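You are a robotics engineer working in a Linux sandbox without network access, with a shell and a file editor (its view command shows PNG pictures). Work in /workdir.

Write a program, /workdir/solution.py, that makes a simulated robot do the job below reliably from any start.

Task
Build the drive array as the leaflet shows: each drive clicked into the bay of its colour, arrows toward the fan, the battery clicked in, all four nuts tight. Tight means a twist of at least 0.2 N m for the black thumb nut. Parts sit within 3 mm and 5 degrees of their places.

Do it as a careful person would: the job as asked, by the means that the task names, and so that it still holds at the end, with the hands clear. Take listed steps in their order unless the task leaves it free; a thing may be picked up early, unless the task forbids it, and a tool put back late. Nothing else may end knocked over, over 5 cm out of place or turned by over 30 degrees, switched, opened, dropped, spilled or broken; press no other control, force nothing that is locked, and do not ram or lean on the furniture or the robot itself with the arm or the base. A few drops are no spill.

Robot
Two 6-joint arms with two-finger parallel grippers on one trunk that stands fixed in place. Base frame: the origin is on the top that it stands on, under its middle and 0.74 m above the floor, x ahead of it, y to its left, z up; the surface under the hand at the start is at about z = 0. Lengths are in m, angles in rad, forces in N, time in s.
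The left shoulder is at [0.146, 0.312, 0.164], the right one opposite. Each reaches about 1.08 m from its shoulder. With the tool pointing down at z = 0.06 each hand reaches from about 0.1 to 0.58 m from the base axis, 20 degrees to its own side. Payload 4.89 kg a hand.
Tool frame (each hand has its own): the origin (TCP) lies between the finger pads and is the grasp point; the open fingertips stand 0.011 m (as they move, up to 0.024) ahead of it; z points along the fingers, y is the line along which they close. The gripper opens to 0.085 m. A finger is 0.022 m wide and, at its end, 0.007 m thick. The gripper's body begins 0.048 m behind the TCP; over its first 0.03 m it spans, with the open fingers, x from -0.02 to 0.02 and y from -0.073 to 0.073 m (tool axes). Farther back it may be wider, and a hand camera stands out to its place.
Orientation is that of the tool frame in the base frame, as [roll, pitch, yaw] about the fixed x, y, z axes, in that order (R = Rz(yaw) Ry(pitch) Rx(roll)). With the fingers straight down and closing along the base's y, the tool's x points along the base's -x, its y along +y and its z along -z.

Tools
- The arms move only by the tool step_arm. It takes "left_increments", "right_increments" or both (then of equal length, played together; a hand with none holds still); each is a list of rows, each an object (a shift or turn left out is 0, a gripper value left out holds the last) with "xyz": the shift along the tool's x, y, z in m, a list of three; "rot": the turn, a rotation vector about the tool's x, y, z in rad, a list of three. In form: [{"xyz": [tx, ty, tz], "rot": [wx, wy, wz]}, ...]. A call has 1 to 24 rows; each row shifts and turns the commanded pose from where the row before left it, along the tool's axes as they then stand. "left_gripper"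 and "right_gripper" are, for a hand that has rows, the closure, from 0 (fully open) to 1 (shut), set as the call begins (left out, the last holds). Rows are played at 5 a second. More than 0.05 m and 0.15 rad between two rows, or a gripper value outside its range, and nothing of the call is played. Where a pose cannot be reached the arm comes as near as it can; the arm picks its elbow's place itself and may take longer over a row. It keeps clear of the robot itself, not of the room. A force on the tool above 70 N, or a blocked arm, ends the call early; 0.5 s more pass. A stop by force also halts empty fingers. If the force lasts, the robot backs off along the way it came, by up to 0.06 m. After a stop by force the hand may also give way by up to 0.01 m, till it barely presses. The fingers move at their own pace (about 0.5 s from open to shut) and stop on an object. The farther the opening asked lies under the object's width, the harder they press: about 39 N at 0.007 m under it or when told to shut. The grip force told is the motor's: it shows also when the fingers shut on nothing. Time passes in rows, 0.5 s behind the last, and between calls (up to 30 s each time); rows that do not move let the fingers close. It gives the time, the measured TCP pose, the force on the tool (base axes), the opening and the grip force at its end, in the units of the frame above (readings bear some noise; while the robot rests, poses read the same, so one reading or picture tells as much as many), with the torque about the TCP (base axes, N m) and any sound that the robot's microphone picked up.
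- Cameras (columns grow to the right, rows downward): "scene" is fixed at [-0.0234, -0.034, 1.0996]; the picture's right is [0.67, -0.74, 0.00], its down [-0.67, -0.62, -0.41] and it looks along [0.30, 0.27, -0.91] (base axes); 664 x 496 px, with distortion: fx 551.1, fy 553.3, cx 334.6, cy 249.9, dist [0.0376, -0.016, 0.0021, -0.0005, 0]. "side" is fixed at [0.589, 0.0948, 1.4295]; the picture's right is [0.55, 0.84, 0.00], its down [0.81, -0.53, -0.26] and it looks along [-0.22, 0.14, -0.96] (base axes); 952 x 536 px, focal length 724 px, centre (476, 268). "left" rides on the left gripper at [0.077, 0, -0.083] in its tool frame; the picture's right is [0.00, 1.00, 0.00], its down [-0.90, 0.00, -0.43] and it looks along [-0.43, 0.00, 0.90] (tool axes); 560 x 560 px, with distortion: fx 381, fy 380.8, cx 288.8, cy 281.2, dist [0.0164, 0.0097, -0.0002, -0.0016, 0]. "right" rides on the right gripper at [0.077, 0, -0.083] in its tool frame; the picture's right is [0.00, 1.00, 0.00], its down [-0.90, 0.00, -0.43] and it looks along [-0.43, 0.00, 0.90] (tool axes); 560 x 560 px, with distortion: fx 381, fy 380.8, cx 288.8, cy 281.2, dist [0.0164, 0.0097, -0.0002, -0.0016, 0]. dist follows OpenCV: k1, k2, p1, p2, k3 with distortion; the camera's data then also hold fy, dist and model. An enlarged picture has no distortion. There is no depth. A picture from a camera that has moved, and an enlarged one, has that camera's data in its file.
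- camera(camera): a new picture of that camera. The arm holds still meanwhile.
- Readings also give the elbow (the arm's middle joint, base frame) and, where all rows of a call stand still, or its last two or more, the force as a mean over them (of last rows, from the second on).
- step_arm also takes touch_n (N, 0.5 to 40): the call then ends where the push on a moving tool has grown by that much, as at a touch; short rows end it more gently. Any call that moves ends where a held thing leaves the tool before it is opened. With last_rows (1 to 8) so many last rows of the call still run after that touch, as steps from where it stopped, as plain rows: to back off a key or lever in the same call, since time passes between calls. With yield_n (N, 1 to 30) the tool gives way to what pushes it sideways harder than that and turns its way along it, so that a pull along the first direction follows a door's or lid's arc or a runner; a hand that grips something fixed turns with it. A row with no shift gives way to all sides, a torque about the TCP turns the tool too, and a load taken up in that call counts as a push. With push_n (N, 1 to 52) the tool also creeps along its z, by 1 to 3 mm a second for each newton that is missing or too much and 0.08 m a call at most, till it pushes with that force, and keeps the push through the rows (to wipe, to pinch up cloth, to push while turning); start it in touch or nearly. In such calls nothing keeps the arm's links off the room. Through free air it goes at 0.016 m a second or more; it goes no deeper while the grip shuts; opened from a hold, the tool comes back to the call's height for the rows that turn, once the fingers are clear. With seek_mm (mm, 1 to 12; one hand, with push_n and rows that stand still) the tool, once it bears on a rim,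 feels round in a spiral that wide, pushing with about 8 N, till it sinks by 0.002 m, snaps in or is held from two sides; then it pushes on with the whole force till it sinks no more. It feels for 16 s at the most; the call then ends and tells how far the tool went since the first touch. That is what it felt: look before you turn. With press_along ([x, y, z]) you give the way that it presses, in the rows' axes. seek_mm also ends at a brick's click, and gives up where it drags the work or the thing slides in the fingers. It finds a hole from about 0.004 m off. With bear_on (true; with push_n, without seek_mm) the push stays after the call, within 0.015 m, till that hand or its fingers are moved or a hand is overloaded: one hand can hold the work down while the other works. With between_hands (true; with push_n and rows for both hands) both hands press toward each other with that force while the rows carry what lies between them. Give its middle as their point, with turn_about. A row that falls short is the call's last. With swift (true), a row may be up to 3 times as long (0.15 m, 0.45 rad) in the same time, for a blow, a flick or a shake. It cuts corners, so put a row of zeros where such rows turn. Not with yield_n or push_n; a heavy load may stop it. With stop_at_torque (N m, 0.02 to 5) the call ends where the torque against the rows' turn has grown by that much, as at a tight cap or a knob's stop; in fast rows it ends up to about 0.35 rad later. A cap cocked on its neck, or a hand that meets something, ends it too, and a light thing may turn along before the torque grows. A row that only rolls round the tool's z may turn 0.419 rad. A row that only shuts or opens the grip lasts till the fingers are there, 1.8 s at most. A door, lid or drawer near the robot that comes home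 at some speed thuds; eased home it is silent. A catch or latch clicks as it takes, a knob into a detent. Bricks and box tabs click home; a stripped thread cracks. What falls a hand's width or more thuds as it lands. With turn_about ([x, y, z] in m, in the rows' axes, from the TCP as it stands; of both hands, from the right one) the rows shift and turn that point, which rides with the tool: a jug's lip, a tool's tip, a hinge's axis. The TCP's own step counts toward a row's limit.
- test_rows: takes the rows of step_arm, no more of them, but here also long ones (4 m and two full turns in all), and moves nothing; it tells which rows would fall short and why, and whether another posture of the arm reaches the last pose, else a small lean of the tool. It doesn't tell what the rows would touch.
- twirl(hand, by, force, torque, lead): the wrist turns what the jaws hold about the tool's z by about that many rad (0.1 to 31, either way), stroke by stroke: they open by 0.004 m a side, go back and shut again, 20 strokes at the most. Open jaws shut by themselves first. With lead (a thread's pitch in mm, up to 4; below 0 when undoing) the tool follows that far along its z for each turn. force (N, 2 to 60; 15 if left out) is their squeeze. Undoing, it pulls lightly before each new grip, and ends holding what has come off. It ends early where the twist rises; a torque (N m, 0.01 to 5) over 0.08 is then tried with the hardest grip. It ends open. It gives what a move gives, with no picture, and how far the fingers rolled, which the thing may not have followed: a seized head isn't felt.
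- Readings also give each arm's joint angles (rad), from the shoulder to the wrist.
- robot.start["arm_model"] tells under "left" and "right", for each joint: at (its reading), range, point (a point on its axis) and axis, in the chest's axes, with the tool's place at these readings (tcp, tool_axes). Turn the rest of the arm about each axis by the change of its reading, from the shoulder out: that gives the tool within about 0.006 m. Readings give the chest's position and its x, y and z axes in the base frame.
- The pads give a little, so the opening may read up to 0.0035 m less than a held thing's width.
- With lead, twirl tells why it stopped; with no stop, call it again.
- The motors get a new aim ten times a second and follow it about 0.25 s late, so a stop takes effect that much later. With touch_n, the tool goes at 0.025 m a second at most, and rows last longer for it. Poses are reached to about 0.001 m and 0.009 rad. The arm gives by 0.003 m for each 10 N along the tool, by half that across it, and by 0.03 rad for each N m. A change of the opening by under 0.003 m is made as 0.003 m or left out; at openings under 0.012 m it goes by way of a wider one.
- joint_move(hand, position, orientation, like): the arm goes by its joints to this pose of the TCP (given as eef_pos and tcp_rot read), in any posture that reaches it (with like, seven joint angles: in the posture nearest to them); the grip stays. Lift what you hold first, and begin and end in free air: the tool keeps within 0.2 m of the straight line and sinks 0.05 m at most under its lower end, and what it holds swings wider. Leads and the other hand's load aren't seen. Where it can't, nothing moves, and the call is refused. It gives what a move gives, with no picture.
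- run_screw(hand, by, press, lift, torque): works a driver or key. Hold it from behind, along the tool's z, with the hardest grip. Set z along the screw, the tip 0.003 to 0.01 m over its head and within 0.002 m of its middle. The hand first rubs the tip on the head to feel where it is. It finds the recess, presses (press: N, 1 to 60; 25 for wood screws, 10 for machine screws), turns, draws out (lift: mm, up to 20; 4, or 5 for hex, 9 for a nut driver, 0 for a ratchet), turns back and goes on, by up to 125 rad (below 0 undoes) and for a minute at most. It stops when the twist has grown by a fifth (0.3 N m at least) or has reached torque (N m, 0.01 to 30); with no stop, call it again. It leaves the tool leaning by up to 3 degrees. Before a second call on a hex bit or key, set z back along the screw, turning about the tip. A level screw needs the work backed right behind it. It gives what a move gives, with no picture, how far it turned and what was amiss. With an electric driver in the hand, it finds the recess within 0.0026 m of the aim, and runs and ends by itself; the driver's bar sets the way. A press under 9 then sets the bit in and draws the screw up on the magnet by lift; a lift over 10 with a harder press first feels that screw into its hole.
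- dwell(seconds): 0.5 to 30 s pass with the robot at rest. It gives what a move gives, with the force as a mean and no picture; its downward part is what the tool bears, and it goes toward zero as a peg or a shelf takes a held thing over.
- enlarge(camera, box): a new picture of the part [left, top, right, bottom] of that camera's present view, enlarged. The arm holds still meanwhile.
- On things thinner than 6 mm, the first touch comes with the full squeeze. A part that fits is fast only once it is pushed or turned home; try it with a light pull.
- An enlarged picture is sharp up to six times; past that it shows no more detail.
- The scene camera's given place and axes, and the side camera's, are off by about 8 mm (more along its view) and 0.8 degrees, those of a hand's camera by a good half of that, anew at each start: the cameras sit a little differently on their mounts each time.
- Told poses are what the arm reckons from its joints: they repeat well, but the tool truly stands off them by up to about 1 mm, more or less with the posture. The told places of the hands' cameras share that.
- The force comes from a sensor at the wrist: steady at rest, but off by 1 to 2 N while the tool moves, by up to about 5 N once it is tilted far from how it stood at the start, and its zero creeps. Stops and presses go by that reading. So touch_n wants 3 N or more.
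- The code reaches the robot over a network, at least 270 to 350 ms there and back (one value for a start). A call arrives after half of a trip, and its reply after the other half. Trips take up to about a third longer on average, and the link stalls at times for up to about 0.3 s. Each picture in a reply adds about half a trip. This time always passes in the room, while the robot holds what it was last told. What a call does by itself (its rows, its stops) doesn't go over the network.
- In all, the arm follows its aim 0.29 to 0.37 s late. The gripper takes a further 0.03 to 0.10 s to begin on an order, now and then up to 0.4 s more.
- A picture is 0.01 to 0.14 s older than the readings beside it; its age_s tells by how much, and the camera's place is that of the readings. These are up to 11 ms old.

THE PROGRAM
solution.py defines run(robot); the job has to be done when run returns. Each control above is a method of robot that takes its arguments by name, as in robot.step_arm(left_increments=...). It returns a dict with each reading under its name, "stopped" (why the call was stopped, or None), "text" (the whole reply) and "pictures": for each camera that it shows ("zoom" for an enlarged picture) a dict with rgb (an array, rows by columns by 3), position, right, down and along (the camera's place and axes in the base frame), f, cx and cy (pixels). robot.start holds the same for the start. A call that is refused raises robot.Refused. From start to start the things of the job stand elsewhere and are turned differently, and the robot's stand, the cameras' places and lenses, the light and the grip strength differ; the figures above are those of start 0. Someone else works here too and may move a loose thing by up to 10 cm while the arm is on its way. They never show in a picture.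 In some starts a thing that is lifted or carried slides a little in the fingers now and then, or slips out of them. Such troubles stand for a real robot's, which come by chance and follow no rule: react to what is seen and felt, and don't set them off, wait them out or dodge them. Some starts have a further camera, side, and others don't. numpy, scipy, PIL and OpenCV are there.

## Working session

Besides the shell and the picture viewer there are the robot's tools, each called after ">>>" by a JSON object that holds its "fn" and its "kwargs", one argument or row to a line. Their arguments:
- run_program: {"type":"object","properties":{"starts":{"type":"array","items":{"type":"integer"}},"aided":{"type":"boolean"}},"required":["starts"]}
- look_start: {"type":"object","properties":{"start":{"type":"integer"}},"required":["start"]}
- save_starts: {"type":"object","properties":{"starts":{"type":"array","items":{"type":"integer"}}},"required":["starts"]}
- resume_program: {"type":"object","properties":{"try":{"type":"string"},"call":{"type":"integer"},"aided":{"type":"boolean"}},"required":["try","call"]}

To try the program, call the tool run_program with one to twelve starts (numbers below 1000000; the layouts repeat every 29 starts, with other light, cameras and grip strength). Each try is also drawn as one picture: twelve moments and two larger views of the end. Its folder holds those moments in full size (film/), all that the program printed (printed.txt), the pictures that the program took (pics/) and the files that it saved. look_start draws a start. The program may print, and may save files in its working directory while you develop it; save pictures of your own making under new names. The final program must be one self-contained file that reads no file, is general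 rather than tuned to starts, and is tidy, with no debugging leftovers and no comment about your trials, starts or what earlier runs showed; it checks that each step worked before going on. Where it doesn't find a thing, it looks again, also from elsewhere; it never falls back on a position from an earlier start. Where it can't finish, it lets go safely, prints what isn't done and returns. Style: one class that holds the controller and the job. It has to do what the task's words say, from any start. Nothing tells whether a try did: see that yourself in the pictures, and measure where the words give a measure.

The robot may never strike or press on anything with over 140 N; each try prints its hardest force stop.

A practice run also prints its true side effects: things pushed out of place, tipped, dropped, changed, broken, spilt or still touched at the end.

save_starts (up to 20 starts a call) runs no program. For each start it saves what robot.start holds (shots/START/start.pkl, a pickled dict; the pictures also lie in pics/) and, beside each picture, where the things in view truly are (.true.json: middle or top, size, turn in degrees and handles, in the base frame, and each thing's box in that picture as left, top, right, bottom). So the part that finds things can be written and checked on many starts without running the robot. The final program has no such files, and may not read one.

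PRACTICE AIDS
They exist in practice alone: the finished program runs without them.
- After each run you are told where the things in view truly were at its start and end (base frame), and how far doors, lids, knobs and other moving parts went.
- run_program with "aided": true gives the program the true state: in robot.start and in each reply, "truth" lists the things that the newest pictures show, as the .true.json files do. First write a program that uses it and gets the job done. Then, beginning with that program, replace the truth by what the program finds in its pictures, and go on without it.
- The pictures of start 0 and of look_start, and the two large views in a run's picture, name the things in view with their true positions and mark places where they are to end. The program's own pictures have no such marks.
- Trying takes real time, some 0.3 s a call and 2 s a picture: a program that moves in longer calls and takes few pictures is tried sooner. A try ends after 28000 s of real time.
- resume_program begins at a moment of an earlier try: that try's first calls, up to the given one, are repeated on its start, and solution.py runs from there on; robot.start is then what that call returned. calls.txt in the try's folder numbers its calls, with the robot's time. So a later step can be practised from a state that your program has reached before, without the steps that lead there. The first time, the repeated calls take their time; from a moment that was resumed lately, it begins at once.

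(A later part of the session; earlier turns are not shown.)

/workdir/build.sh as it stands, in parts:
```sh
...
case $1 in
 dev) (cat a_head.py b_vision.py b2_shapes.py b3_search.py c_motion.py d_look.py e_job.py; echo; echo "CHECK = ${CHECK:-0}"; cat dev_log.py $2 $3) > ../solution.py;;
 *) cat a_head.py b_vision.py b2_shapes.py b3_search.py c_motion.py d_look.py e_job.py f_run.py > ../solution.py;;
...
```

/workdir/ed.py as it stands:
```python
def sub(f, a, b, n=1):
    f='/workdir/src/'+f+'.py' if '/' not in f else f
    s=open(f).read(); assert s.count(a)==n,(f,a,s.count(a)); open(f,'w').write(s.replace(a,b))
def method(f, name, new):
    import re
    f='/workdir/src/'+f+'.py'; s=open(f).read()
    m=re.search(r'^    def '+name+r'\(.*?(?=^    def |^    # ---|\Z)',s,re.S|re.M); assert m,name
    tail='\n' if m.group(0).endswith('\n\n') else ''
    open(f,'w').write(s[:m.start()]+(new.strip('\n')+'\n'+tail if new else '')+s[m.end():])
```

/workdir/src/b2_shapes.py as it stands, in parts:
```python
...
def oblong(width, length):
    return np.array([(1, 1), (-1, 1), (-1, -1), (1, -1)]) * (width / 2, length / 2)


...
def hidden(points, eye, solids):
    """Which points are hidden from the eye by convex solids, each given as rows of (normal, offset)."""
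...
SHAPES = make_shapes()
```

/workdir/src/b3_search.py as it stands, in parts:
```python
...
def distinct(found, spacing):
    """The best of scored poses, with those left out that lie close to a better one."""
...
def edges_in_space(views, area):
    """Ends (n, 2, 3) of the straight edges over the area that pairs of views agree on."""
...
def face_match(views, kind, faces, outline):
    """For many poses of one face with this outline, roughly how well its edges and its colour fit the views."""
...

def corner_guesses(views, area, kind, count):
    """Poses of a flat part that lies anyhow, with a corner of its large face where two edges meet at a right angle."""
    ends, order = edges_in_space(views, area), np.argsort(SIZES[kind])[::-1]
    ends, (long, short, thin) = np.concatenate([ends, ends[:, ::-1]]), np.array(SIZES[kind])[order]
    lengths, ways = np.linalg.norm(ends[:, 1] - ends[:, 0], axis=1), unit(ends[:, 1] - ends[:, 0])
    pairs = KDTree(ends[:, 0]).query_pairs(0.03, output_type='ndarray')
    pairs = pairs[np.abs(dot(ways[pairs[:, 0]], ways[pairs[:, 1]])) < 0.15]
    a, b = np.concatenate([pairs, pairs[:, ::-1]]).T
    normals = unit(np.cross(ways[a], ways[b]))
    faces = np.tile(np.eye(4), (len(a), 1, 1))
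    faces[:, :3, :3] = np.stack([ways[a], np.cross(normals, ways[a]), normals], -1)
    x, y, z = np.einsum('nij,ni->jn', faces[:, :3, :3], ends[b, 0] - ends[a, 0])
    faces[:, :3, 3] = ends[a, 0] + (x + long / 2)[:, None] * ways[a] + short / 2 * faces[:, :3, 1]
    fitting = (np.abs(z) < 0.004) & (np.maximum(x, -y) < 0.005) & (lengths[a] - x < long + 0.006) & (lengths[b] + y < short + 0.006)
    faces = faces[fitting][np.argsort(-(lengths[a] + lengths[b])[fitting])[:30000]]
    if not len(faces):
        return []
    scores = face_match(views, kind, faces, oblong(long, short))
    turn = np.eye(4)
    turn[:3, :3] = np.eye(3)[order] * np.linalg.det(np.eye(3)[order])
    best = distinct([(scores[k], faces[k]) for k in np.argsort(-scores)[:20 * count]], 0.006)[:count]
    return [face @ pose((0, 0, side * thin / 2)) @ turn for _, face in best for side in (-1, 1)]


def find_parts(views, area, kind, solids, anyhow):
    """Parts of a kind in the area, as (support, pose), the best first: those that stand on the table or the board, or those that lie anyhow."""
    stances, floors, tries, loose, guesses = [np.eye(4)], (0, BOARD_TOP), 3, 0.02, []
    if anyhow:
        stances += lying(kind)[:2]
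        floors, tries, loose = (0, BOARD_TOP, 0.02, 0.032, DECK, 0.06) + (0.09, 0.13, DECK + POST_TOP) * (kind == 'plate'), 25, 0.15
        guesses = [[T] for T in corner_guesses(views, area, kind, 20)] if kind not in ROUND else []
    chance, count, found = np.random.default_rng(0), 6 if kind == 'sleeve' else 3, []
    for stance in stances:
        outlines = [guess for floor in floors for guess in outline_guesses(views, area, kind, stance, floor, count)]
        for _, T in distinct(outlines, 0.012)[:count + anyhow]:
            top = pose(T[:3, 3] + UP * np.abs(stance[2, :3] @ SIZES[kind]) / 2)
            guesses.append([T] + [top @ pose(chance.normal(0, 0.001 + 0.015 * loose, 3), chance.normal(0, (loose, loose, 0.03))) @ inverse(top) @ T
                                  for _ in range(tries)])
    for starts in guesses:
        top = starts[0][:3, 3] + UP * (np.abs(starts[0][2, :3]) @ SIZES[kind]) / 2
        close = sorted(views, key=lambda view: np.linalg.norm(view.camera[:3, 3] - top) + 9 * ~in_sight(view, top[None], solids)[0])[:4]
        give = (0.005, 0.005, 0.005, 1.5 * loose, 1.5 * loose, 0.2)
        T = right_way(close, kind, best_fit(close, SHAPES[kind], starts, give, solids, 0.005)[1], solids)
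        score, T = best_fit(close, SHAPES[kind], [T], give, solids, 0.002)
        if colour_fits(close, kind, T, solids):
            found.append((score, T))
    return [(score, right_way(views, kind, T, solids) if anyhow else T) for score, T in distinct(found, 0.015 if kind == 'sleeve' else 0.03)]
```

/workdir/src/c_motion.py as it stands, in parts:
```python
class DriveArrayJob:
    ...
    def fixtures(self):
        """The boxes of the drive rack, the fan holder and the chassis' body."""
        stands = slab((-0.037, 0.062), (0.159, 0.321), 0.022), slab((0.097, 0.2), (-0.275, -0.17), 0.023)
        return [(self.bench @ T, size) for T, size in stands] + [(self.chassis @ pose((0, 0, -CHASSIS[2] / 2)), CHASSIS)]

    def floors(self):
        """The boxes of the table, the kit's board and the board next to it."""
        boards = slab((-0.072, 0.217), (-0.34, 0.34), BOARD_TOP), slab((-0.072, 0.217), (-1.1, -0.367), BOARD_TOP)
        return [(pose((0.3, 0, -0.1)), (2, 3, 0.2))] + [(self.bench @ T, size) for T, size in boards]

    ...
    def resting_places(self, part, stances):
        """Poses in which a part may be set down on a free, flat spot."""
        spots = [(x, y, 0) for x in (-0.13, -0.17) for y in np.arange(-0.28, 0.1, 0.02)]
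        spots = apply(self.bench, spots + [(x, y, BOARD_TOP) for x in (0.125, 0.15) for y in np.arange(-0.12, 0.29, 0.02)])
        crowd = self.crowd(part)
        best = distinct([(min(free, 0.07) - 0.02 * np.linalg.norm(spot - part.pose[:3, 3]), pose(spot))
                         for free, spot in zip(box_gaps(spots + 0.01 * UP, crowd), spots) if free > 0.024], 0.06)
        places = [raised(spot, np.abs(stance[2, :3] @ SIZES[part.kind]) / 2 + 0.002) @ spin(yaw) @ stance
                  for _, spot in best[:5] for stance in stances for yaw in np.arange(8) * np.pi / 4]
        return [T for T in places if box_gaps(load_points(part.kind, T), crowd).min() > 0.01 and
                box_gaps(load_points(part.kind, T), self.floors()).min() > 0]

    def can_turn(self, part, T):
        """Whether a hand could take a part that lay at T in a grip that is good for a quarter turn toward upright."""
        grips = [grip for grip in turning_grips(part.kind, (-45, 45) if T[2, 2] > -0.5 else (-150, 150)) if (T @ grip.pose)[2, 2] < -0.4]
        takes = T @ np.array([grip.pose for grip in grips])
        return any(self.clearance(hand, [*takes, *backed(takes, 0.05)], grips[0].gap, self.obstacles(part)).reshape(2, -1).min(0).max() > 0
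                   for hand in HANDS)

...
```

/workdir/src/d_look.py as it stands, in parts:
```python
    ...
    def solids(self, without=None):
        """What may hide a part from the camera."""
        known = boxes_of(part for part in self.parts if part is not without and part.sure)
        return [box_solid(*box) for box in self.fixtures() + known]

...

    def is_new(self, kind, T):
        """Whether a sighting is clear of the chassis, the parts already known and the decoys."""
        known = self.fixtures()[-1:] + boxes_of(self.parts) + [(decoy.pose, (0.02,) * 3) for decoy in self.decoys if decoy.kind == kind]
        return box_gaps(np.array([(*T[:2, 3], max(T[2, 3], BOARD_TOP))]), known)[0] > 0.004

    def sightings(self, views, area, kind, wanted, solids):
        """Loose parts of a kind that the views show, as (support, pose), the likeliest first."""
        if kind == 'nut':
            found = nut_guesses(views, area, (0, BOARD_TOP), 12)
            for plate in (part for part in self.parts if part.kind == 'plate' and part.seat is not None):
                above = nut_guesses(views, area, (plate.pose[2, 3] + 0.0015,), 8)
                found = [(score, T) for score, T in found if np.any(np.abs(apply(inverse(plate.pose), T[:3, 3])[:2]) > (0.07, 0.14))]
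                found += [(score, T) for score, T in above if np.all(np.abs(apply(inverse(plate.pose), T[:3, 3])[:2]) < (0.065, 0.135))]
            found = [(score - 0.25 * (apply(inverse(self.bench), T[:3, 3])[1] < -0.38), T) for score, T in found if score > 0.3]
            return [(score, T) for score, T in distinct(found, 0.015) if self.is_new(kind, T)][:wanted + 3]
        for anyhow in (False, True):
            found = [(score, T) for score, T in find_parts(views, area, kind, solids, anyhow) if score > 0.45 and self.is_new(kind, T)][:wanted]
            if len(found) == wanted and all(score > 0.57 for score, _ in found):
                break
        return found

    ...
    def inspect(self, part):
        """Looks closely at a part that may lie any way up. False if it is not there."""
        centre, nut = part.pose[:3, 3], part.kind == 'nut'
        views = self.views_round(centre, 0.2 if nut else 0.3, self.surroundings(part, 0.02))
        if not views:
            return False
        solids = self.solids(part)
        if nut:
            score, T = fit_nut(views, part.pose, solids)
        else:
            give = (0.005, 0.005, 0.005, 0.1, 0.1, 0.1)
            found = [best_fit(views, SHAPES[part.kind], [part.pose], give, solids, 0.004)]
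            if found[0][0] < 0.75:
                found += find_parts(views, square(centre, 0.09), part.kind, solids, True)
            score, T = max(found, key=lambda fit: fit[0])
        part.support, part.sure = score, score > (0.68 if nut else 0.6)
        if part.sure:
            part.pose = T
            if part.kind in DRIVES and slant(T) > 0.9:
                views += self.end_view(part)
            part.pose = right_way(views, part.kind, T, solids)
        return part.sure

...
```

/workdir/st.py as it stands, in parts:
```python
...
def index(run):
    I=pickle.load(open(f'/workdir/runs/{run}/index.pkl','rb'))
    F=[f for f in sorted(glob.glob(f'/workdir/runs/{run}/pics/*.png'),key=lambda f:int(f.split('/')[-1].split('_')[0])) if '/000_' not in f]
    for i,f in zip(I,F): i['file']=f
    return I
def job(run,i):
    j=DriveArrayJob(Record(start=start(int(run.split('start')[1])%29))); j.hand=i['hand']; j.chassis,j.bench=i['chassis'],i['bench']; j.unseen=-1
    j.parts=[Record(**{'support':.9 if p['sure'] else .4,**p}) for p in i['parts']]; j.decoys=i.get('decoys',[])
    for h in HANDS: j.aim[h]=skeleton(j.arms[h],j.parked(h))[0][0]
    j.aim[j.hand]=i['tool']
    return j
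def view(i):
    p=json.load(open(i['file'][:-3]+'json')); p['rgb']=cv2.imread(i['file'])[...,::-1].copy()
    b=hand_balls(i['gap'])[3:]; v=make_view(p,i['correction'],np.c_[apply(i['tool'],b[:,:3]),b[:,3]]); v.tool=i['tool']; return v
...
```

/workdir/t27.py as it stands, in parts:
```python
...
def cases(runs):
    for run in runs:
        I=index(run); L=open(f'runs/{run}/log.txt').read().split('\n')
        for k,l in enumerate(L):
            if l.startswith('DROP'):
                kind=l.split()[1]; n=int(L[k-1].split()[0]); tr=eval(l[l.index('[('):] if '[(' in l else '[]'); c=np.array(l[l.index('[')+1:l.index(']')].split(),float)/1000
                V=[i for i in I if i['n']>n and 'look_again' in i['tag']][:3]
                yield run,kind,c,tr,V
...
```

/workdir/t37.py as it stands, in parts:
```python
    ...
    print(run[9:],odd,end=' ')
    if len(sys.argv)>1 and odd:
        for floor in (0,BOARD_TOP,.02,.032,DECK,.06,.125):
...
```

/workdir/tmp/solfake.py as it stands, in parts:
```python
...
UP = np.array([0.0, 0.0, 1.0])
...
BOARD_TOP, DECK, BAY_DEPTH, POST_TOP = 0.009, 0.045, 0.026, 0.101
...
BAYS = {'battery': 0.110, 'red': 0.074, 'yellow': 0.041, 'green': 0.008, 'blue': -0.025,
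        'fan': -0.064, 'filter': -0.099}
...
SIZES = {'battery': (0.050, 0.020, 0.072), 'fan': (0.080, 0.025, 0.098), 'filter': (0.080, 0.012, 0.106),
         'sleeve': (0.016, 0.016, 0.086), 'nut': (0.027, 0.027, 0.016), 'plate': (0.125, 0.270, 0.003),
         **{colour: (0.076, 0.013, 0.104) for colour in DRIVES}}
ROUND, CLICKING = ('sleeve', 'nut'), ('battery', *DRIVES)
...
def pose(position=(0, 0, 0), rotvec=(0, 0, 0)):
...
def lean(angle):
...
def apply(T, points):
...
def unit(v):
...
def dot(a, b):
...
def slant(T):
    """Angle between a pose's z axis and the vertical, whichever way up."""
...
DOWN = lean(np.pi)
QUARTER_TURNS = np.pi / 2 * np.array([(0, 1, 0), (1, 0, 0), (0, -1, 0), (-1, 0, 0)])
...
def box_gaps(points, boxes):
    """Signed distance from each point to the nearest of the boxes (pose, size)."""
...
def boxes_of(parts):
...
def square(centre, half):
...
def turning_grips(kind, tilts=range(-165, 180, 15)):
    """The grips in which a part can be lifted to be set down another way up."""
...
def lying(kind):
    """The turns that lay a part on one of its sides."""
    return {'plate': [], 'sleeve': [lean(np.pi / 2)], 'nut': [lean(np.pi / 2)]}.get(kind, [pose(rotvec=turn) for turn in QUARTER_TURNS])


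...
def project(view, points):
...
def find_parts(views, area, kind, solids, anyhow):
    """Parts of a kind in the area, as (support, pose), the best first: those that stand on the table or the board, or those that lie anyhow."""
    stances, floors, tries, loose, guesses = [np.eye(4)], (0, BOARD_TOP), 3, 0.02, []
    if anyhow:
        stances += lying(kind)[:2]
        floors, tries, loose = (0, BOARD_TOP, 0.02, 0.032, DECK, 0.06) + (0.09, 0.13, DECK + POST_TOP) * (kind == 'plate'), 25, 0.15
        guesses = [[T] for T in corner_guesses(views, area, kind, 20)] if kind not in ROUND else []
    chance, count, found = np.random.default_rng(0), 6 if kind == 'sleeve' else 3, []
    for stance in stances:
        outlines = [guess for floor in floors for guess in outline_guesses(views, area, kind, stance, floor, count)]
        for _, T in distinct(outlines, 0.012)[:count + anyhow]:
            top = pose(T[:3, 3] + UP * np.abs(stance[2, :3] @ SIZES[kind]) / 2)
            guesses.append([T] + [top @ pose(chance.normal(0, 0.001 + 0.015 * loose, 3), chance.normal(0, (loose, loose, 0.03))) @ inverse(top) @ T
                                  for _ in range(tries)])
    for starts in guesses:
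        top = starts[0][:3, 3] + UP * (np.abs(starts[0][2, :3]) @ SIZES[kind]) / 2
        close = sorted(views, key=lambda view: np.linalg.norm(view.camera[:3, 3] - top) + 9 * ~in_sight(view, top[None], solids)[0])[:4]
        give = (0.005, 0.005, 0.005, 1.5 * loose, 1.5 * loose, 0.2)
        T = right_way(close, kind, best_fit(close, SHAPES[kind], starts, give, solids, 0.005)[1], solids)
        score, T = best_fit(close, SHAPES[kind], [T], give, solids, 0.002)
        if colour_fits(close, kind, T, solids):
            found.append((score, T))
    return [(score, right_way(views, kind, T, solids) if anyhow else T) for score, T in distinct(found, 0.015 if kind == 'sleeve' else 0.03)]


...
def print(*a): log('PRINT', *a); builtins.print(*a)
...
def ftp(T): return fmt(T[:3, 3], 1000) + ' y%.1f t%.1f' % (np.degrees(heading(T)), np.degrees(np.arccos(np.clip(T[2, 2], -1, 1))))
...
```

```bash
cd /workdir; python - <<'E'
from ed import *
s=open('src/b3_search.py').read()
a=s.index('def corner_guesses'); b=s.index('def find_parts')
s=s[:a]+'''def frames_from(origins, ways, sides):
    """Poses with their x axes along the ways and their y axes toward the sides."""
    frames, normals = np.tile(np.eye(4), (len(ways), 1, 1)), unit(np.cross(ways, sides))
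    frames[:, :3] = np.stack([ways, np.cross(normals, ways), normals, origins], -1)
    return frames


def corners_among(ends, long, short):
    """Frames where two edges meet at a right angle, as they might on a face of this size; those of the longest edges first."""
    lengths, ways = np.linalg.norm(ends[:, 1] - ends[:, 0], axis=1), unit(ends[:, 1] - ends[:, 0])
    pairs = KDTree(ends[:, 0]).query_pairs(0.03, output_type='ndarray')
    pairs = pairs[np.abs(dot(ways[pairs[:, 0]], ways[pairs[:, 1]])) < 0.15]
    a, b = np.concatenate([pairs, pairs[:, ::-1]]).T
    corners = frames_from(ends[a, 0], ways[a], ways[b])
    x, y, z = np.einsum('nij,ni->jn', corners[:, :3, :3], ends[b, 0] - ends[a, 0])
    corners[:, :3, 3] += x[:, None] * ways[a]
    fitting = (np.abs(z) < 0.004) & (np.maximum(x, -y) < 0.005) & (lengths[a] - x < long + 0.006) & (lengths[b] + y < short + 0.006)
    return corners[fitting][np.argsort(-(lengths[a] + lengths[b])[fitting])]


def edge_guesses(views, area, kind, count):
    """Poses of a part that lies anyhow: a flat one with a corner where two edges meet, a sleeve along an edge that is about as long."""
    ends, order = edges_in_space(views, area), np.argsort(SIZES[kind])[::-1]
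    ends, (long, short, thin) = np.concatenate([ends, ends[:, ::-1]]), np.array(SIZES[kind])[order]
    if kind == 'sleeve':
        ends = ends[np.abs(np.linalg.norm(ends[:, 1] - ends[:, 0], axis=1) / long - 0.85) < 0.25]
        ways = unit(ends[:, 1] - ends[:, 0])
        corners, depths = np.concatenate([frames_from(ends[:, 0], ways, side * np.cross(UP, ways)) for side in (-1, 1)]), (0,)
    else:
        corners, depths = corners_among(ends, long, short), (-thin / 2, thin / 2)
    faces = corners[:30000] @ pose((long / 2, short / 2, 0))
    if not len(faces):
        return []
    scores = face_match(views, kind, faces, oblong(long, short))
    turn = np.eye(4)
    turn[:3, :3] = np.eye(3)[order] * np.linalg.det(np.eye(3)[order])
    best = distinct([(scores[k], faces[k]) for k in np.argsort(-scores)[:20 * count]], 0.006)[:count]
    return [face @ pose((0, 0, depth)) @ turn for _, face in best for depth in depths]


'''+s[b:]
s=s.replace("""        guesses = [[T] for T in corner_guesses(views, area, kind, 20)] if kind not in ROUND else []
""","""        guesses = [[T] for T in edge_guesses(views, area, kind, 20)]
""")
open('src/b3_search.py','w').write(s)
sub('d_look','''    def is_new(self, kind, T):
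''','''    def is_possible(self, kind, T, without=None):
        """Whether a part could lie at T: neither up in the air nor inside a floor or a known part."""
        points = apply(T, SHAPES[kind].edges[:, :3])
        known = self.floors() + boxes_of(part for part in self.parts if part is not without and part.sure)
        return points[:, 2].min() < DECK + POST_TOP + 0.01 and box_gaps(points, known).min() > -0.005

    def is_new(self, kind, T):
''')
sub('d_look','''            found = [(score, T) for score, T in find_parts(views, area, kind, solids, anyhow) if score > 0.45 and self.is_new(kind, T)][:wanted]
''','''            found = [(score, T) for score, T in find_parts(views, area, kind, solids, anyhow)
                     if score > 0.45 and self.is_new(kind, T) and self.is_possible(kind, T)][:wanted]
''')
sub('d_look','''            score, T = max(found, key=lambda fit: fit[0])
''','''            score, T = max(((score * self.is_possible(part.kind, T, part), T) for score, T in found), key=lambda fit: fit[0])
''')
E
sed -i 's/corner_guesses/edge_guesses/' t27.py
cat >> t37.py <<'E'
E
sed -i 's/    if len(sys.argv)>1 and odd:/    if odd: print([ "%.0f"%(1000*np.linalg.norm(T[:3,3]-odd[0][1])) for T in edge_guesses(views,area,kind,20)])\n    if len(sys.argv)>1 and odd:/' t37.py
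OMP_NUM_THREADS=1 timeout 560 python t37.py
```

```text
102 [] 6.3s 0.80/1 t0
110 [('silver sleeve', [0.227, -0.226, 0.016], 82.0, 90)] ['222', '223', '220', '200', '7', '210', '224', '233', '243', '221', '217', '218', '215', '244', '219', '222', '218', '208', '223', '257']
6.4s 0.67/2 t90
111 [] 6.4s 0.81/1 t0 0.51/126 t86 0.48/124 t82 0.47/129 t86
112 [] 6.5s 0.88/1 t0
113 [] 7.7s 0.86/1 t0
114 [('silver sleeve', [0.229, 0.027, 0.132], 4.0, 92)] ['63', '70', '57', '77', '180', '70', '169', '174', '66', '71', '177', '67', '175', '129', '62', '73', '64', '79', '183', '184']
6.5s 0.45/188 t5
115 [] 6.3s 0.75/0 t0
117 [] 6.4s 0.82/1 t0
121 [] 6.3s 0.83/1 t0 0.52/208 t89
125 [] 8.4s 0.80/0 t0 0.47/213 t36
95 [] 6.6s 0.85/1 t0
97 [] 6.9s 0.78/1 t0 0.53/83 t8 0.51/112 t89 0.51/80 t4
```

```bash
cd /workdir; cat > t38.py <<'E'
__name__='x'; exec(open('t27.py').read())
for run,kind,c,tr,V in cases(['021_start110','021_start114']):
    if kind!='sleeve': continue
    j=job(run,V[0]); views=[view(i) for i in V]; area=square(c,.25); odd=[x for x in tr if x[3]>10][0]
    ends=edges_in_space(views,area); ends=np.concatenate([ends,ends[:,::-1]]); L=np.linalg.norm(ends[:,1]-ends[:,0],axis=1)
    near=np.linalg.norm(ends.mean(1)-odd[1],axis=1)<.025
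    ax=np.array([np.cos(np.radians(odd[2]+90)),np.sin(np.radians(odd[2]+90)),0])
    print(run,len(ends),near.sum())
    for e,l in list(zip(ends[near],L[near]))[:near.sum()//2][:25]: print('  ',(e.mean(0)-odd[1])*1000,'%.0f'%(l*1000),unit(e[1]-e[0])*10)
    ends=ends[np.abs(L/.086-.85)<.25]; ways=unit(ends[:,1]-ends[:,0])
    F=np.concatenate([frames_from(ends[:,0],ways,s*np.cross(UP,ways)) for s in (-1,1)])@pose((.043,.008,0))
    S=face_match(views,kind,F,oblong(.086,.016)); d=np.linalg.norm(F[:,:3,3]-odd[1],axis=1)
    free=~hidden(F[:,:3,3],np.r_[area.mean(0),3],j.solids())
    o=np.argsort(-S*free); print(len(F),[(k,'%.2f'%S[i],int(d[i]*1000)) for k,i in enumerate(o) if d[i]<.015][:8],S[o[:20]]*100)
E
OMP_NUM_THREADS=1 timeout 560 python t38.py
```

```text
021_start110 5458 126
   [1.9 0.1 5. ] 88 [-9.9  1.5  0.1]
   [ 4.  -4.2 -4.5] 91 [-9.9  1.4 -0. ]
   [-1.7  6.4 19. ] 83 [-9.9  1.1 -0.9]
   [1.7 0.4 5.6] 88 [-9.9  1.4  0. ]
   [ 4.3 -4.6 -5.4] 91 [-9.9  1.5  0.1]
   [-1.8 -0.7 14.3] 85 [ 9.9 -1.4 -0.1]
   [ 0.1 -4.9  5.2] 87 [ 9.9 -1.4 -0. ]
   [-2.  -0.4 14.9] 85 [ 9.9 -1.4 -0.1]
   [ 0.4 -5.3  4.4] 88 [ 9.9 -1.5 -0.1]
   [ 1.1  9.9 -4.5] 85 [ 9.9 -1.   0.6]
   [-4.2 -1.4 21.3] 83 [-9.9  1.4  0.1]
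   [-2.4 -5.5 12.6] 85 [-9.9  1.4  0. ]
   [-4.4 -1.1 21.9] 82 [-9.9  1.4  0.1]
   [-2.1 -5.9 11.8] 85 [-9.9  1.5  0.1]
   [ 0.5  2.4 -9.9] 80 [-9.9  1.4  0.1]
   [  2.7  -2.  -20.3] 82 [-9.9  1.4  0. ]
   [-3.   8.8  4.9] 75 [-9.9  1.1 -0.9]
   [ 0.4  2.7 -9.3] 80 [-9.9  1.4  0.1]
   [0.2 0.8 1.5] 92 [-9.9  1.4  0.2]
   [ 2.2 -3.5 -8.2] 94 [-9.9  1.4  0.1]
   [-3.4  7.1 15.6] 86 [-9.9  1.  -0.8]
   [-0.   1.1  2.1] 91 [-9.9  1.4  0.2]
   [ 2.5 -3.9 -9.1] 95 [-9.9  1.5  0.2]
   [-2.1 -0.7 14.9] 84 [ 9.9 -1.5 -0. ]
   [-0.2 -4.9  5.9] 86 [ 9.9 -1.4  0. ]
2480 [(3, '0.26', 6), (4, '0.26', 6), (6, '0.26', 5), (8, '0.26', 5), (41, '0.21', 5), (47, '0.21', 12), (48, '0.20', 10), (50, '0.20', 10)] [29.3 28.9 26.5 26.3 26.3 25.7 25.6 25.6 25.6 25.2 25.  25.  25.  24.8 24.6 24.4 24.4 23.5 23.4 23.3]
021_start114 6770 90
   [ 3.8 -4.5 18. ] 81 [  0.1 -10.    0.2]
   [-6.8  1.6 -0.4] 87 [  0.1 -10.    0.1]
   [ 3.9 -4.6 18.1] 81 [  0.1 -10.    0.1]
   [-7.   1.7 -0.7] 87 [  0.1 -10.    0.1]
   [-2.3 -1.   7.4] 85 [  0.1 -10.    0.1]
   [-16.2  16.4   9.4] 51 [-7.   4.4 -5.7]
   [ 5.3 -3.4 11.7] 50 [-0.1 10.  -0.2]
   [-5.5  3.1 -7.9] 54 [-0.1 10.  -0.1]
   [ 5.4 -3.4 11.8] 50 [-0.1 10.  -0.1]
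   [-5.7  3.2 -8.1] 54 [-0.1 10.  -0.1]
   [-0.9  0.3  0.4] 53 [-0.1 10.  -0.1]
   [ 3.7 -4.5 18.4] 81 [  0.2 -10.    0. ]
   [-6.9  1.6  0. ] 87 [  0.1 -10.   -0.1]
   [ 3.8 -4.6 18.5] 81 [  0.1 -10.   -0. ]
   [-7.1  1.7 -0.2] 87 [  0.1 -10.   -0.1]
   [-2.4 -1.1  7.9] 84 [  0.1 -10.   -0.1]
   [ 5.2  3.7 11.7] 69 [-0.1 10.  -0.1]
   [-5.6 10.7 -7.8] 75 [-0.1 10.  -0. ]
   [ 5.3  3.6 11.8] 69 [-0.1 10.  -0.1]
   [-5.8 10.8 -8.1] 75 [-0.1 10.  -0. ]
   [-1.   7.7  0.5] 72 [-0.1 10.  -0. ]
   [16.5  5.2 16.8] 21 [-0.1 10.   0. ]
   [16.6  5.2 16.8] 21 [-0.  10.   0.1]
   [ 1.3 -3.1 13.8] 83 [  0.1 -10.    0.2]
   [ 1.3 -3.1 13.8] 83 [  0.1 -10.    0.2]
3300 [(27, '0.24', 9), (43, '0.22', 9), (49, '0.21', 9), (57, '0.21', 9), (62, '0.20', 11), (82, '0.19', 12), (93, '0.19', 12), (108, '0.18', 3)] [42.8 39.4 38.3 35.5 33.6 31.3 30.3 30.  29.3 28.6 28.5 28.1 28.1 27.9 27.3 27.2 26.  26.  25.9 25.9]
```

```bash
cd /workdir; python - <<'E'
from ed import *
sub('b3_search','''        stances += lying(kind)[:2]
''','''        stances += lying(kind)[:2] if kind in BAYS else []
''')
sub('b3_search','''edge_guesses(views, area, kind, 20)]''','''edge_guesses(views, area, kind, 120 if kind == 'sleeve' else 20)]''')
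E
sed -i 's/^    if odd: print.*$//' t37.py
OMP_NUM_THREADS=1 timeout 560 python t37.py; cat > t39.py <<'E'
# survey views of runs with a lost sleeve
exec(open('st.py').read())
for run,pos in (('021_start110',(.227,-.226,.016)),('021_start114',(.229,.027,.132))):
    I=index(run); S=[i for i in I if i['tag'].endswith('survey') and not i['tag'].startswith('prepare')]
    G=[]; 
    for i in S:
        if G and i['n']-G[-1][-1]['n']<6 and i['hand']==G[-1][-1]['hand']: G[-1].append(i)
        else: G.append([i])
    for V in G[:3]:
        j=job(run,V[-1]); j.parts=[p for p in j.parts if p.kind!='sleeve' or p.seat is not None]; t=time.time()
        R=j.sightings([view(i) for i in V],np.array([j.bench[:2,3]-(.36,.55),j.bench[:2,3]+(.33,.43)]),'sleeve',3,j.solids())
        print(run,len(V),V[0]['hand'],'%.1fs'%(time.time()-t),' '.join('%.2f/%.0f t%.0f'%(s,1000*np.linalg.norm(T[:3,3]-pos),np.degrees(np.arccos(T[2,2]))) for s,T in R[:6]),flush=True)
E
OMP_NUM_THREADS=1 timeout 300 python t39.py
```

```text
102 [] 9.6s 0.80/1 t0
110 [('silver sleeve', [0.227, -0.226, 0.016], 82.0, 90)] 9.1s 0.67/2 t90 0.49/139 t85 0.47/125 t79 0.45/102 t87
111 [] 7.7s 0.81/1 t0 0.66/118 t85 0.51/126 t86 0.47/129 t86
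112 [] 9.1s 0.88/1 t0
113 [] 9.0s 0.86/1 t0 0.48/147 t84 0.46/73 t88
114 [('silver sleeve', [0.229, 0.027, 0.132], 4.0, 92)] 9.0s 0.73/1 t89 0.47/59 t87 0.47/199 t27
115 [] 8.2s 0.75/0 t0
117 [] 6.9s 0.82/1 t0
121 [] 7.7s 0.83/1 t0 0.55/149 t75
125 [] 8.5s 0.80/0 t0 0.47/213 t36
95 [] 8.3s 0.85/1 t0 0.46/105 t1
97 [] 6.5s 0.78/1 t0 0.60/181 t89 0.56/218 t89 0.53/83 t8
021_start110 10 right 14.7s 0.78/534 t89 0.71/495 t90 0.59/2 t90
021_start110 10 left 15.2s 0.66/2 t90
021_start110 10 left 15.1s 0.66/2 t90
021_start114 10 right 14.7s 0.70/1 t88 0.49/76 t88
021_start114 10 left 15.9s 0.60/3 t89
021_start114 10 right 18.5s 0.66/1 t89 0.47/428 t13 0.45/77 t88
```

```bash
cd /workdir; cat > t40.py <<'E'
__name__='x'; exec(open('t27.py').read())
def crop(V,views,T):
    out=[]
    for i,v in sorted(zip(V,views),key=lambda a:np.linalg.norm(project(a[1],T[:3,3])-v0))[:2]:
        im=cv2.imread(i['file']); P=project(v,apply(T,SHAPES['sleeve'].edges[:,:3])); c=P.mean(0)
        im=cv2.getRectSubPix(im,(140,140),tuple(c)); im=cv2.resize(im,None,fx=2,fy=2)
        for p in P[::5]: cv2.circle(im,tuple(((p-c+70)*2).astype(int).tolist()),1,(0,0,255),-1)
        out.append(im)
    return np.vstack(out)
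v0=np.array([280,230]); ims=[]
for run,kind,c,tr,V in cases(['021_start111','021_start97']):
    if kind!='sleeve': continue
    j=job(run,V[0]); views=[view(i) for i in V]
    for s,T in j.sightings(views,square(c,.25),kind,4,j.solids())[1:2]: print(s,ftp(T)); ims.append(crop(V,views,T))
run='021_start110'; I=index(run); V=[i for i in I if i['tag'].endswith('survey') and not i['tag'].startswith('prepare')][:10]
j=job(run,V[-1]); j.parts=[p for p in j.parts if p.kind!='sleeve' or p.seat is not None]; views=[view(i) for i in V]
for s,T in j.sightings(views,np.array([j.bench[:2,3]-(.36,.55),j.bench[:2,3]+(.33,.43)]),'sleeve',3,j.solids())[:2]: print(s,ftp(T)); ims.append(crop(V,views,T))
cv2.imwrite('v/ps.png',np.hstack(ims))
E
OMP_NUM_THREADS=1 timeout 300 python t40.py
```

```text
0.6615432987992695 [226.    7.   90.3] y-9.8 t85.1
0.6042686525237732 [294.8 421.7  14.8] y129.5 t89.4
0.7799693060971015 [243.2 308.   16.6] y-179.8 t89.0
0.7145522056761996 [243.6 268.5  18.6] y1.0 t89.6
```

View /workdir/v/ps.png

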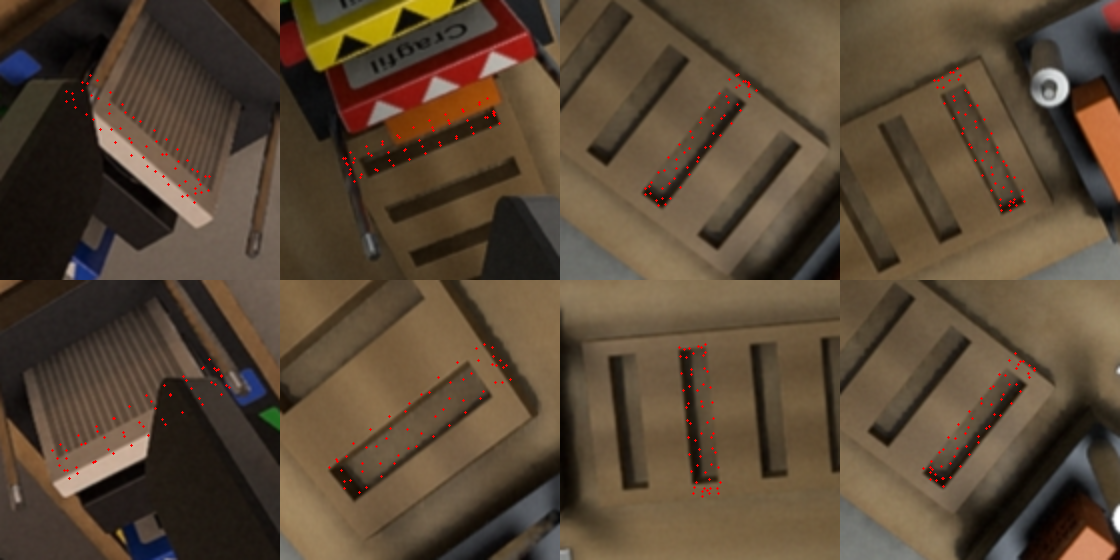

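```bash
cd /workdir; python - <<'E'
from ed import *
sub('d_look','''        known = self.floors() + boxes_of(part for part in self.parts if part is not without and part.sure)
        return points[:, 2].min() < DECK + POST_TOP + 0.01 and box_gaps(points, known).min() > -0.005
''','''        known = self.floors() + boxes_of(part for part in self.parts if part is not without and part.sure)
        known += self.fixtures() if kind == 'sleeve' and slant(T) > 1 else []
        return points[:, 2].min() < DECK + POST_TOP + 0.01 and box_gaps(points, known).min() > -0.005
''')
E
OMP_NUM_THREADS=1 timeout 300 python t36.py; grep -n "=====\|WAY\|PRINT\|DROP" runs/021_start125/log.txt | tail -40 | cut -c1-220
```

```text
[378.2 -10.6  16.4] y135.5 t179.7
40 [True, True, True, False, False, False, True, True, False, True, True, False, False, False, True, True, False, True, True, False, False, False, True, True, False, True, True, False, False, False, True, True, False, True, True, False, False, False, True, True] [(377, -10), (377, 50), (377, 110), (377, 170), (377, 230)]
120 [-14.7   0.   -6.5] y180.0 t60.0 -0.05 ['-38.4 3.6', '-45.6 3.6']
120 [-16.5   0.   -7.5] y180.0 t60.0 0.13 ['-39.7 5.3', '-45.4 5.3']
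120 [-17.8   0.   -8.3] y180.0 t60.0 0.43 ['-40.6 6.6', '-44.7 6.6']
120 [-19.1   0.   -9. ] y180.0 t60.0 0.74 ['-41.5 7.9', '-43.9 7.9']
120 [-13.2   0.   -9.1] y180.0 t60.0 0.01 ['-37.3 2.1', '-43.8 2.1']
120 [-15.    0.  -10.1] y180.0 t60.0 0.11 ['-38.6 3.8', '-42.8 3.8']
120 [-16.3   0.  -10.9] y180.0 t60.0 0.49 ['-39.5 5.1', '-42.1 5.1']
120 [-17.6   0.  -11.6] y180.0 t60.0 0.80 ['-40.4 6.4', '-41.3 6.4']
120 [-16.2   0.   -3.9] y180.0 t60.0 0.01 ['-39.5 5.1', '-43.0 5.1']
120 [-18.    0.   -4.9] y180.0 t60.0 0.19 ['-40.7 6.8', '-44.0 6.8']
120 [-19.3   0.   -5.7] y180.0 t60.0 0.49 ['-41.7 8.1', '-44.7 8.1']
120 [-20.6   0.   -6.4] y180.0 t60.0 0.80 ['-42.6 9.4', '-45.5 9.4']
120 [-11.7   0.  -11.7] y180.0 t60.0 0.30 ['-36.3 0.6', '-41.2 0.6']
120 [-13.5   0.  -12.7] y180.0 t60.0 0.40 ['-37.5 2.3', '-40.2 2.3']
120 [-14.8   0.  -13.5] y180.0 t60.0 0.55 ['-38.4 3.6', '-39.5 3.6']
120 [-16.1   0.  -14.2] y180.0 t60.0 0.86 ['-38.7 4.9', '-38.7 4.9']
120 [-17.7   0.   -1.3] y180.0 t60.0 0.30 ['-41.9 6.6', '-42.6 6.6']
120 [-19.5   0.   -2.3] y180.0 t60.0 0.48 ['-41.6 8.3', '-41.6 8.3']
120 [-20.8   0.   -3.1] y180.0 t60.0 0.78 ['-42.1 9.6', '-42.1 9.6']
135 [-12.   0. -10.] y180.0 t45.0 -0.05 ['-16.0 2.4', '-16.0 2.4']
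135 [-13.5   0.  -11.5] y180.0 t45.0 0.20 ['-16.0 3.8', '-16.0 3.8']
135 [-14.5   0.  -12.5] y180.0 t45.0 0.43 ['-15.9 4.9', '-15.9 4.9']
135 [-15.6   0.  -13.6] y180.0 t45.0 0.66 ['-15.8 5.9', '-15.8 5.9']
135 [-16.6   0.  -14.6] y180.0 t45.0 0.97 ['-15.5 7.0', '-15.5 7.0']
135 [ -9.9   0.  -12.2] y180.0 t45.0 0.01 ['-14.3 0.3', '-14.3 0.3']
135 [-11.3   0.  -13.6] y180.0 t45.0 0.26 ['-14.4 1.7', '-14.4 1.7']
135 [-12.4   0.  -14.6] y180.0 t45.0 0.49 ['-14.3 2.7', '-14.3 2.7']
135 [-13.5   0.  -15.7] y180.0 t45.0 0.80 ['-14.1 3.8', '-14.1 3.8']
135 [-14.5   0.  -16.8] y180.0 t45.0 1.03 ['-13.9 4.9', '-13.9 4.9']
135 [-14.2   0.   -7.9] y180.0 t45.0 0.01 ['-17.3 4.5', '-17.3 4.5']
135 [-15.6   0.   -9.3] y180.0 t45.0 0.26 ['-17.3 5.9', '-17.3 5.9']
135 [-16.6   0.  -10.4] y180.0 t45.0 0.49 ['-17.3 7.0', '-17.3 7.0']
135 [-17.7   0.  -11.5] y180.0 t45.0 0.80 ['-17.1 8.0', '-17.1 8.0']
135 [-18.8   0.  -12.5] y180.0 t45.0 1.03 ['-16.8 9.1', '-16.8 9.1']
135 [ -7.8   0.  -14.3] y180.0 t45.0 0.22 ['-12.4 -1.9', '-12.4 -1.9']
135 [ -9.2   0.  -15.7] y180.0 t45.0 0.32 ['-12.5 -0.5', '-12.5 -0.5']
135 [-10.3   0.  -16.8] y180.0 t45.0 0.55 ['-12.4 0.6', '-12.4 0.6']
135 [-11.3   0.  -17.8] y180.0 t45.0 0.86 ['-12.2 1.7', '-12.2 1.7']
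135 [-12.4   0.  -18.9] y180.0 t45.0 1.09 ['-12.0 2.7', '-12.0 2.7']
135 [-16.3   0.   -5.8] y180.0 t45.0 0.22 ['-18.2 6.6', '-18.2 6.6']
135 [-17.7   0.   -7.2] y180.0 t45.0 0.48 ['-18.3 8.0', '-18.3 8.0']
135 [-18.8   0.   -8.3] y180.0 t45.0 0.71 ['-18.2 9.1', '-18.2 9.1']
135 [-19.8   0.   -9.3] y180.0 t45.0 0.94 ['-18.0 10.2', '-18.0 10.2']
150 [ -8.5   0.  -12.7] y180.0 t30.0 0.03 ['-7.0 1.9', '-7.0 1.9']
150 [ -9.5   0.  -14.5] y180.0 t30.0 0.28 ['-5.3 2.9', '-5.3 2.9']
150 [-10.3   0.  -15.8] y180.0 t30.0 0.51 ['-4.0 3.7', '-4.0 3.7']
150 [-11.    0.  -17.1] y180.0 t30.0 0.74 ['-2.7 4.4', '-2.7 4.4']
150 [-11.8   0.  -18.4] y180.0 t30.0 0.89 ['-1.4 5.2', '-1.4 5.2']
150 [ -5.9   0.  -14.2] y180.0 t30.0 0.09 ['-5.5 -0.7', '-5.5 -0.7']
150 [ -6.9   0.  -16. ] y180.0 t30.0 0.34 ['-3.8 0.3', '-3.8 0.3']
150 [ -7.7   0.  -17.3] y180.0 t30.0 0.57 ['-2.5 1.1', '-2.5 1.1']
150 [ -8.4   0.  -18.6] y180.0 t30.0 0.72 ['-1.2 1.8', '-1.2 1.8']
150 [ -9.2   0.  -19.9] y180.0 t30.0 0.95 ['0.1 2.6', '0.1 2.6']
150 [-11.1   0.  -11.2] y180.0 t30.0 0.09 ['-8.6 4.5', '-8.6 4.5']
150 [-12.1   0.  -13. ] y180.0 t30.0 0.34 ['-6.8 5.5', '-6.8 5.5']
150 [-12.9   0.  -14.3] y180.0 t30.0 0.57 ['-5.5 6.3', '-5.5 6.3']
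150 [-13.6   0.  -15.6] y180.0 t30.0 0.72 ['-4.2 7.0', '-4.2 7.0']
150 [-14.4   0.  -16.9] y180.0 t30.0 0.95 ['-3.0 7.8', '-3.0 7.8']
150 [ -3.3   0.  -15.7] y180.0 t30.0 0.15 ['-4.0 -3.3', '-4.0 -3.3']
150 [ -4.3   0.  -17.5] y180.0 t30.0 0.40 ['-2.3 -2.3', '-2.3 -2.3']
150 [ -5.1   0.  -18.8] y180.0 t30.0 0.63 ['-1.0 -1.5', '-1.0 -1.5']
150 [ -5.8   0.  -20.1] y180.0 t30.0 0.86 ['0.3 -0.8', '0.3 -0.8']
150 [ -6.6   0.  -21.4] y180.0 t30.0 1.01 ['1.6 -0.0', '1.6 -0.0']
150 [-13.7   0.   -9.7] y180.0 t30.0 0.15 ['-10.1 7.1', '-10.1 7.1']
150 [-14.7   0.  -11.5] y180.0 t30.0 0.40 ['-8.3 8.1', '-8.3 8.1']
150 [-15.5   0.  -12.8] y180.0 t30.0 0.63 ['-7.1 8.9', '-7.1 8.9']
150 [-16.2   0.  -14.1] y180.0 t30.0 0.94 ['-5.8 9.6', '-5.8 9.6']
150 [-17.    0.  -15.4] y180.0 t30.0 1.01 ['-4.5 10.4', '-4.5 10.4']
947:===== turn_up nut [377.8 -11.9 15.2] y166.3 t179.9
948:WAY None
949:WAY None
950:WAY left cost 1.36 gap 38 grip [0.1 0.0 -20.8] y180.0 t165.0 take [377.8 -11.8 36.0] y-43.7 t15.0 put [376.7 -10.1 39.8] y-45.0 t15.0
967:===== inspect nut [377.2 -11.1 16.7] y135.4 t179.6
976:===== install nut [377.5 -11.6 15.4] y166.5 t179.8
977:WAY None
978:===== turn_up nut [377.5 -11.6 15.4] y166.5 t179.8
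979:WAY None
980:WAY None
981:WAY left cost 1.35 gap 38 grip [0.1 0.0 -20.8] y180.0 t165.0 take [377.5 -11.5 36.2] y-43.5 t15.1 put [376.7 -10.1 39.8] y-45.0 t15.0
997:===== inspect nut [377.0 -10.9 15.9] y135.3 t179.8
1006:===== install nut [377.0 -11.1 15.1] y165.8 t179.8
1007:WAY None
1008:===== turn_up nut [377.0 -11.1 15.1] y165.8 t179.8
1009:WAY None
1010:WAY None
1011:WAY left cost 1.42 gap 38 grip [-3.2 0.0 -21.5] y180.0 t165.0 take [379.3 -13.3 36.6] y-44.2 t15.0 put [379.1 -12.4 40.5] y-45.0 t15.0
1027:===== inspect nut [377.5 -11.0 17.0] y135.3 t179.7
1036:===== install nut [377.7 -11.5 14.9] y-164.1 t179.9
1037:WAY None
1038:===== turn_up nut [377.7 -11.5 14.9] y-164.1 t179.9
1039:WAY None
1040:WAY None
1041:WAY left cost 1.43 gap 38 grip [-3.2 0.0 -21.5] y180.0 t165.0 take [380.0 -13.7 36.5] y-44.1 t14.9 put [379.1 -12.4 40.5] y-45.0 t15.0
1058:===== inspect nut [378.1 -10.5 16.6] y135.2 t179.8
1067:===== install nut [378.5 -11.0 15.3] y166.3 t179.9
1068:WAY None
1069:===== turn_up nut [378.5 -11.0 15.3] y166.3 t179.9
1070:WAY None
1071:WAY None
1072:WAY left cost 1.36 gap 38 grip [0.1 0.0 -20.8] y180.0 t165.0 take [378.4 -10.9 36.1] y-43.7 t15.0 put [376.7 -10.1 39.8] y-45.0 t15.0
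1088:===== inspect nut [378.2 -10.6 16.4] y135.5 t179.7
1097:===== install nut [378.4 -11.0 15.3] y165.9 t179.8
1098:WAY None
1099:===== turn_up nut [378.4 -11.0 15.3] y165.9 t179.8
1100:WAY None
1101:WAY None
1102:WAY left cost 1.35 gap 38 grip [0.1 0.0 -20.8] y180.0 t165.0 take [378.4 -10.9 36.2] y-44.1 t15.0 put [376.7 -10.1 39.8] y-45.0 t15.0
1104:PRINT CAP
```

```bash
cd /workdir; python - <<'E'
from ed import *
sub('a_head','''    """The turns that lay a part on one of its sides."""
    return {'plate': [], 'sleeve': [lean(np.pi / 2)], 'nut': [lean(np.pi / 2)]}.get(kind, [pose(rotvec=turn) for turn in QUARTER_TURNS])
''','''    """The turns that lay a part on one of its sides, or so nearly that it settles there."""
    others = {'plate': [], 'sleeve': [lean(np.pi / 2)], 'nut': [lean(np.radians(90)), lean(np.radians(105))]}
    return others.get(kind, [pose(rotvec=turn) for turn in QUARTER_TURNS])
''')
sub('c_motion','''np.abs(stance[2, :3] @ SIZES[part.kind]) / 2 + 0.002''','''np.abs(stance[2, :3]) @ SIZES[part.kind] / 2 + 0.002''')
E
cat > t41.py <<'E'
__name__='x'; exec(open('t26.py').read())
run='021_start125'; I=index(run); i=I[-3]; j=job(run,i)
p=[p for p in j.parts if p.kind=='nut' and p.seat is None and p.pose[2,2]<-.9][0]
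for z in (.0149,.0165):
  p.pose[2,3]=z; t=time.time()
  G=[g for g in j.resting_places(p,lying('nut')) if j.can_turn(p,g)]; print(len(G))
  for w in itertools.islice(j.ways(p,turning_grips('nut'),G,.015),4): print(w.hand,'%.2f'%w.cost,ftp(w.grip.pose),'take',ftp(w.path[0]@DOWN),'put',ftp(w.path[-1]@DOWN),ftp(G[w.goal]),'%.0fs'%(time.time()-t))
E
OMP_NUM_THREADS=1 timeout 500 python t41.py
```

```text
35
left 1.96 [ -3.2   0.  -21.5] y180.0 t15.0 take [375.9 -13.   36.4] y45.5 t15.3 put [377.2 189.8  34.8] y90.0 t60.0 [377.2 169.8  26.1] y90.0 t105.0 14s
left 1.96 [ -3.2   0.  -21.5] y180.0 t15.0 take [375.9 -13.   36.4] y45.5 t15.3 put [377.3 249.8  34.8] y90.0 t60.0 [377.3 229.8  26.1] y90.0 t105.0 14s
left 2.00 [ -3.2   0.  -21.5] y180.0 t15.0 take [377.4 -13.8  36.4] y75.6 t15.3 put [377.2 189.8  34.8] y90.0 t60.0 [377.2 169.8  26.1] y90.0 t105.0 14s
left 2.03 [ -6.6   0.  -21.4] y0.0 t30.0 take [376.5 -17.   36.2] y-104.4 t30.3 put [376.9  68.8  38. ] y-90.0 t45.0 [376.9  49.8  26.1] y90.0 t105.0 14s
35
left 1.82 [ -2.8   0.  -20. ] y180.0 t15.0 take [376.2 -12.7  36.5] y45.5 t15.3 put [377.2 188.5  34. ] y90.0 t60.0 [377.2 169.8  26.1] y90.0 t105.0 15s
left 1.82 [ -2.8   0.  -20. ] y180.0 t15.0 take [376.2 -12.7  36.5] y45.5 t15.3 put [377.3 248.5  34. ] y90.0 t60.0 [377.3 229.8  26.1] y90.0 t105.0 16s
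left 1.86 [ -2.8   0.  -20. ] y180.0 t15.0 take [377.5 -13.4  36.5] y75.6 t15.3 put [377.2 188.5  34. ] y90.0 t60.0 [377.2 169.8  26.1] y90.0 t105.0 16s
left 1.89 [ -5.8   0.  -20.1] y0.0 t30.0 take [376.7 -16.3  36.5] y-104.4 t30.3 put [376.9  67.7  36.9] y-90.0 t45.0 [376.9  49.8  26.1] y90.0 t105.0 16s
```

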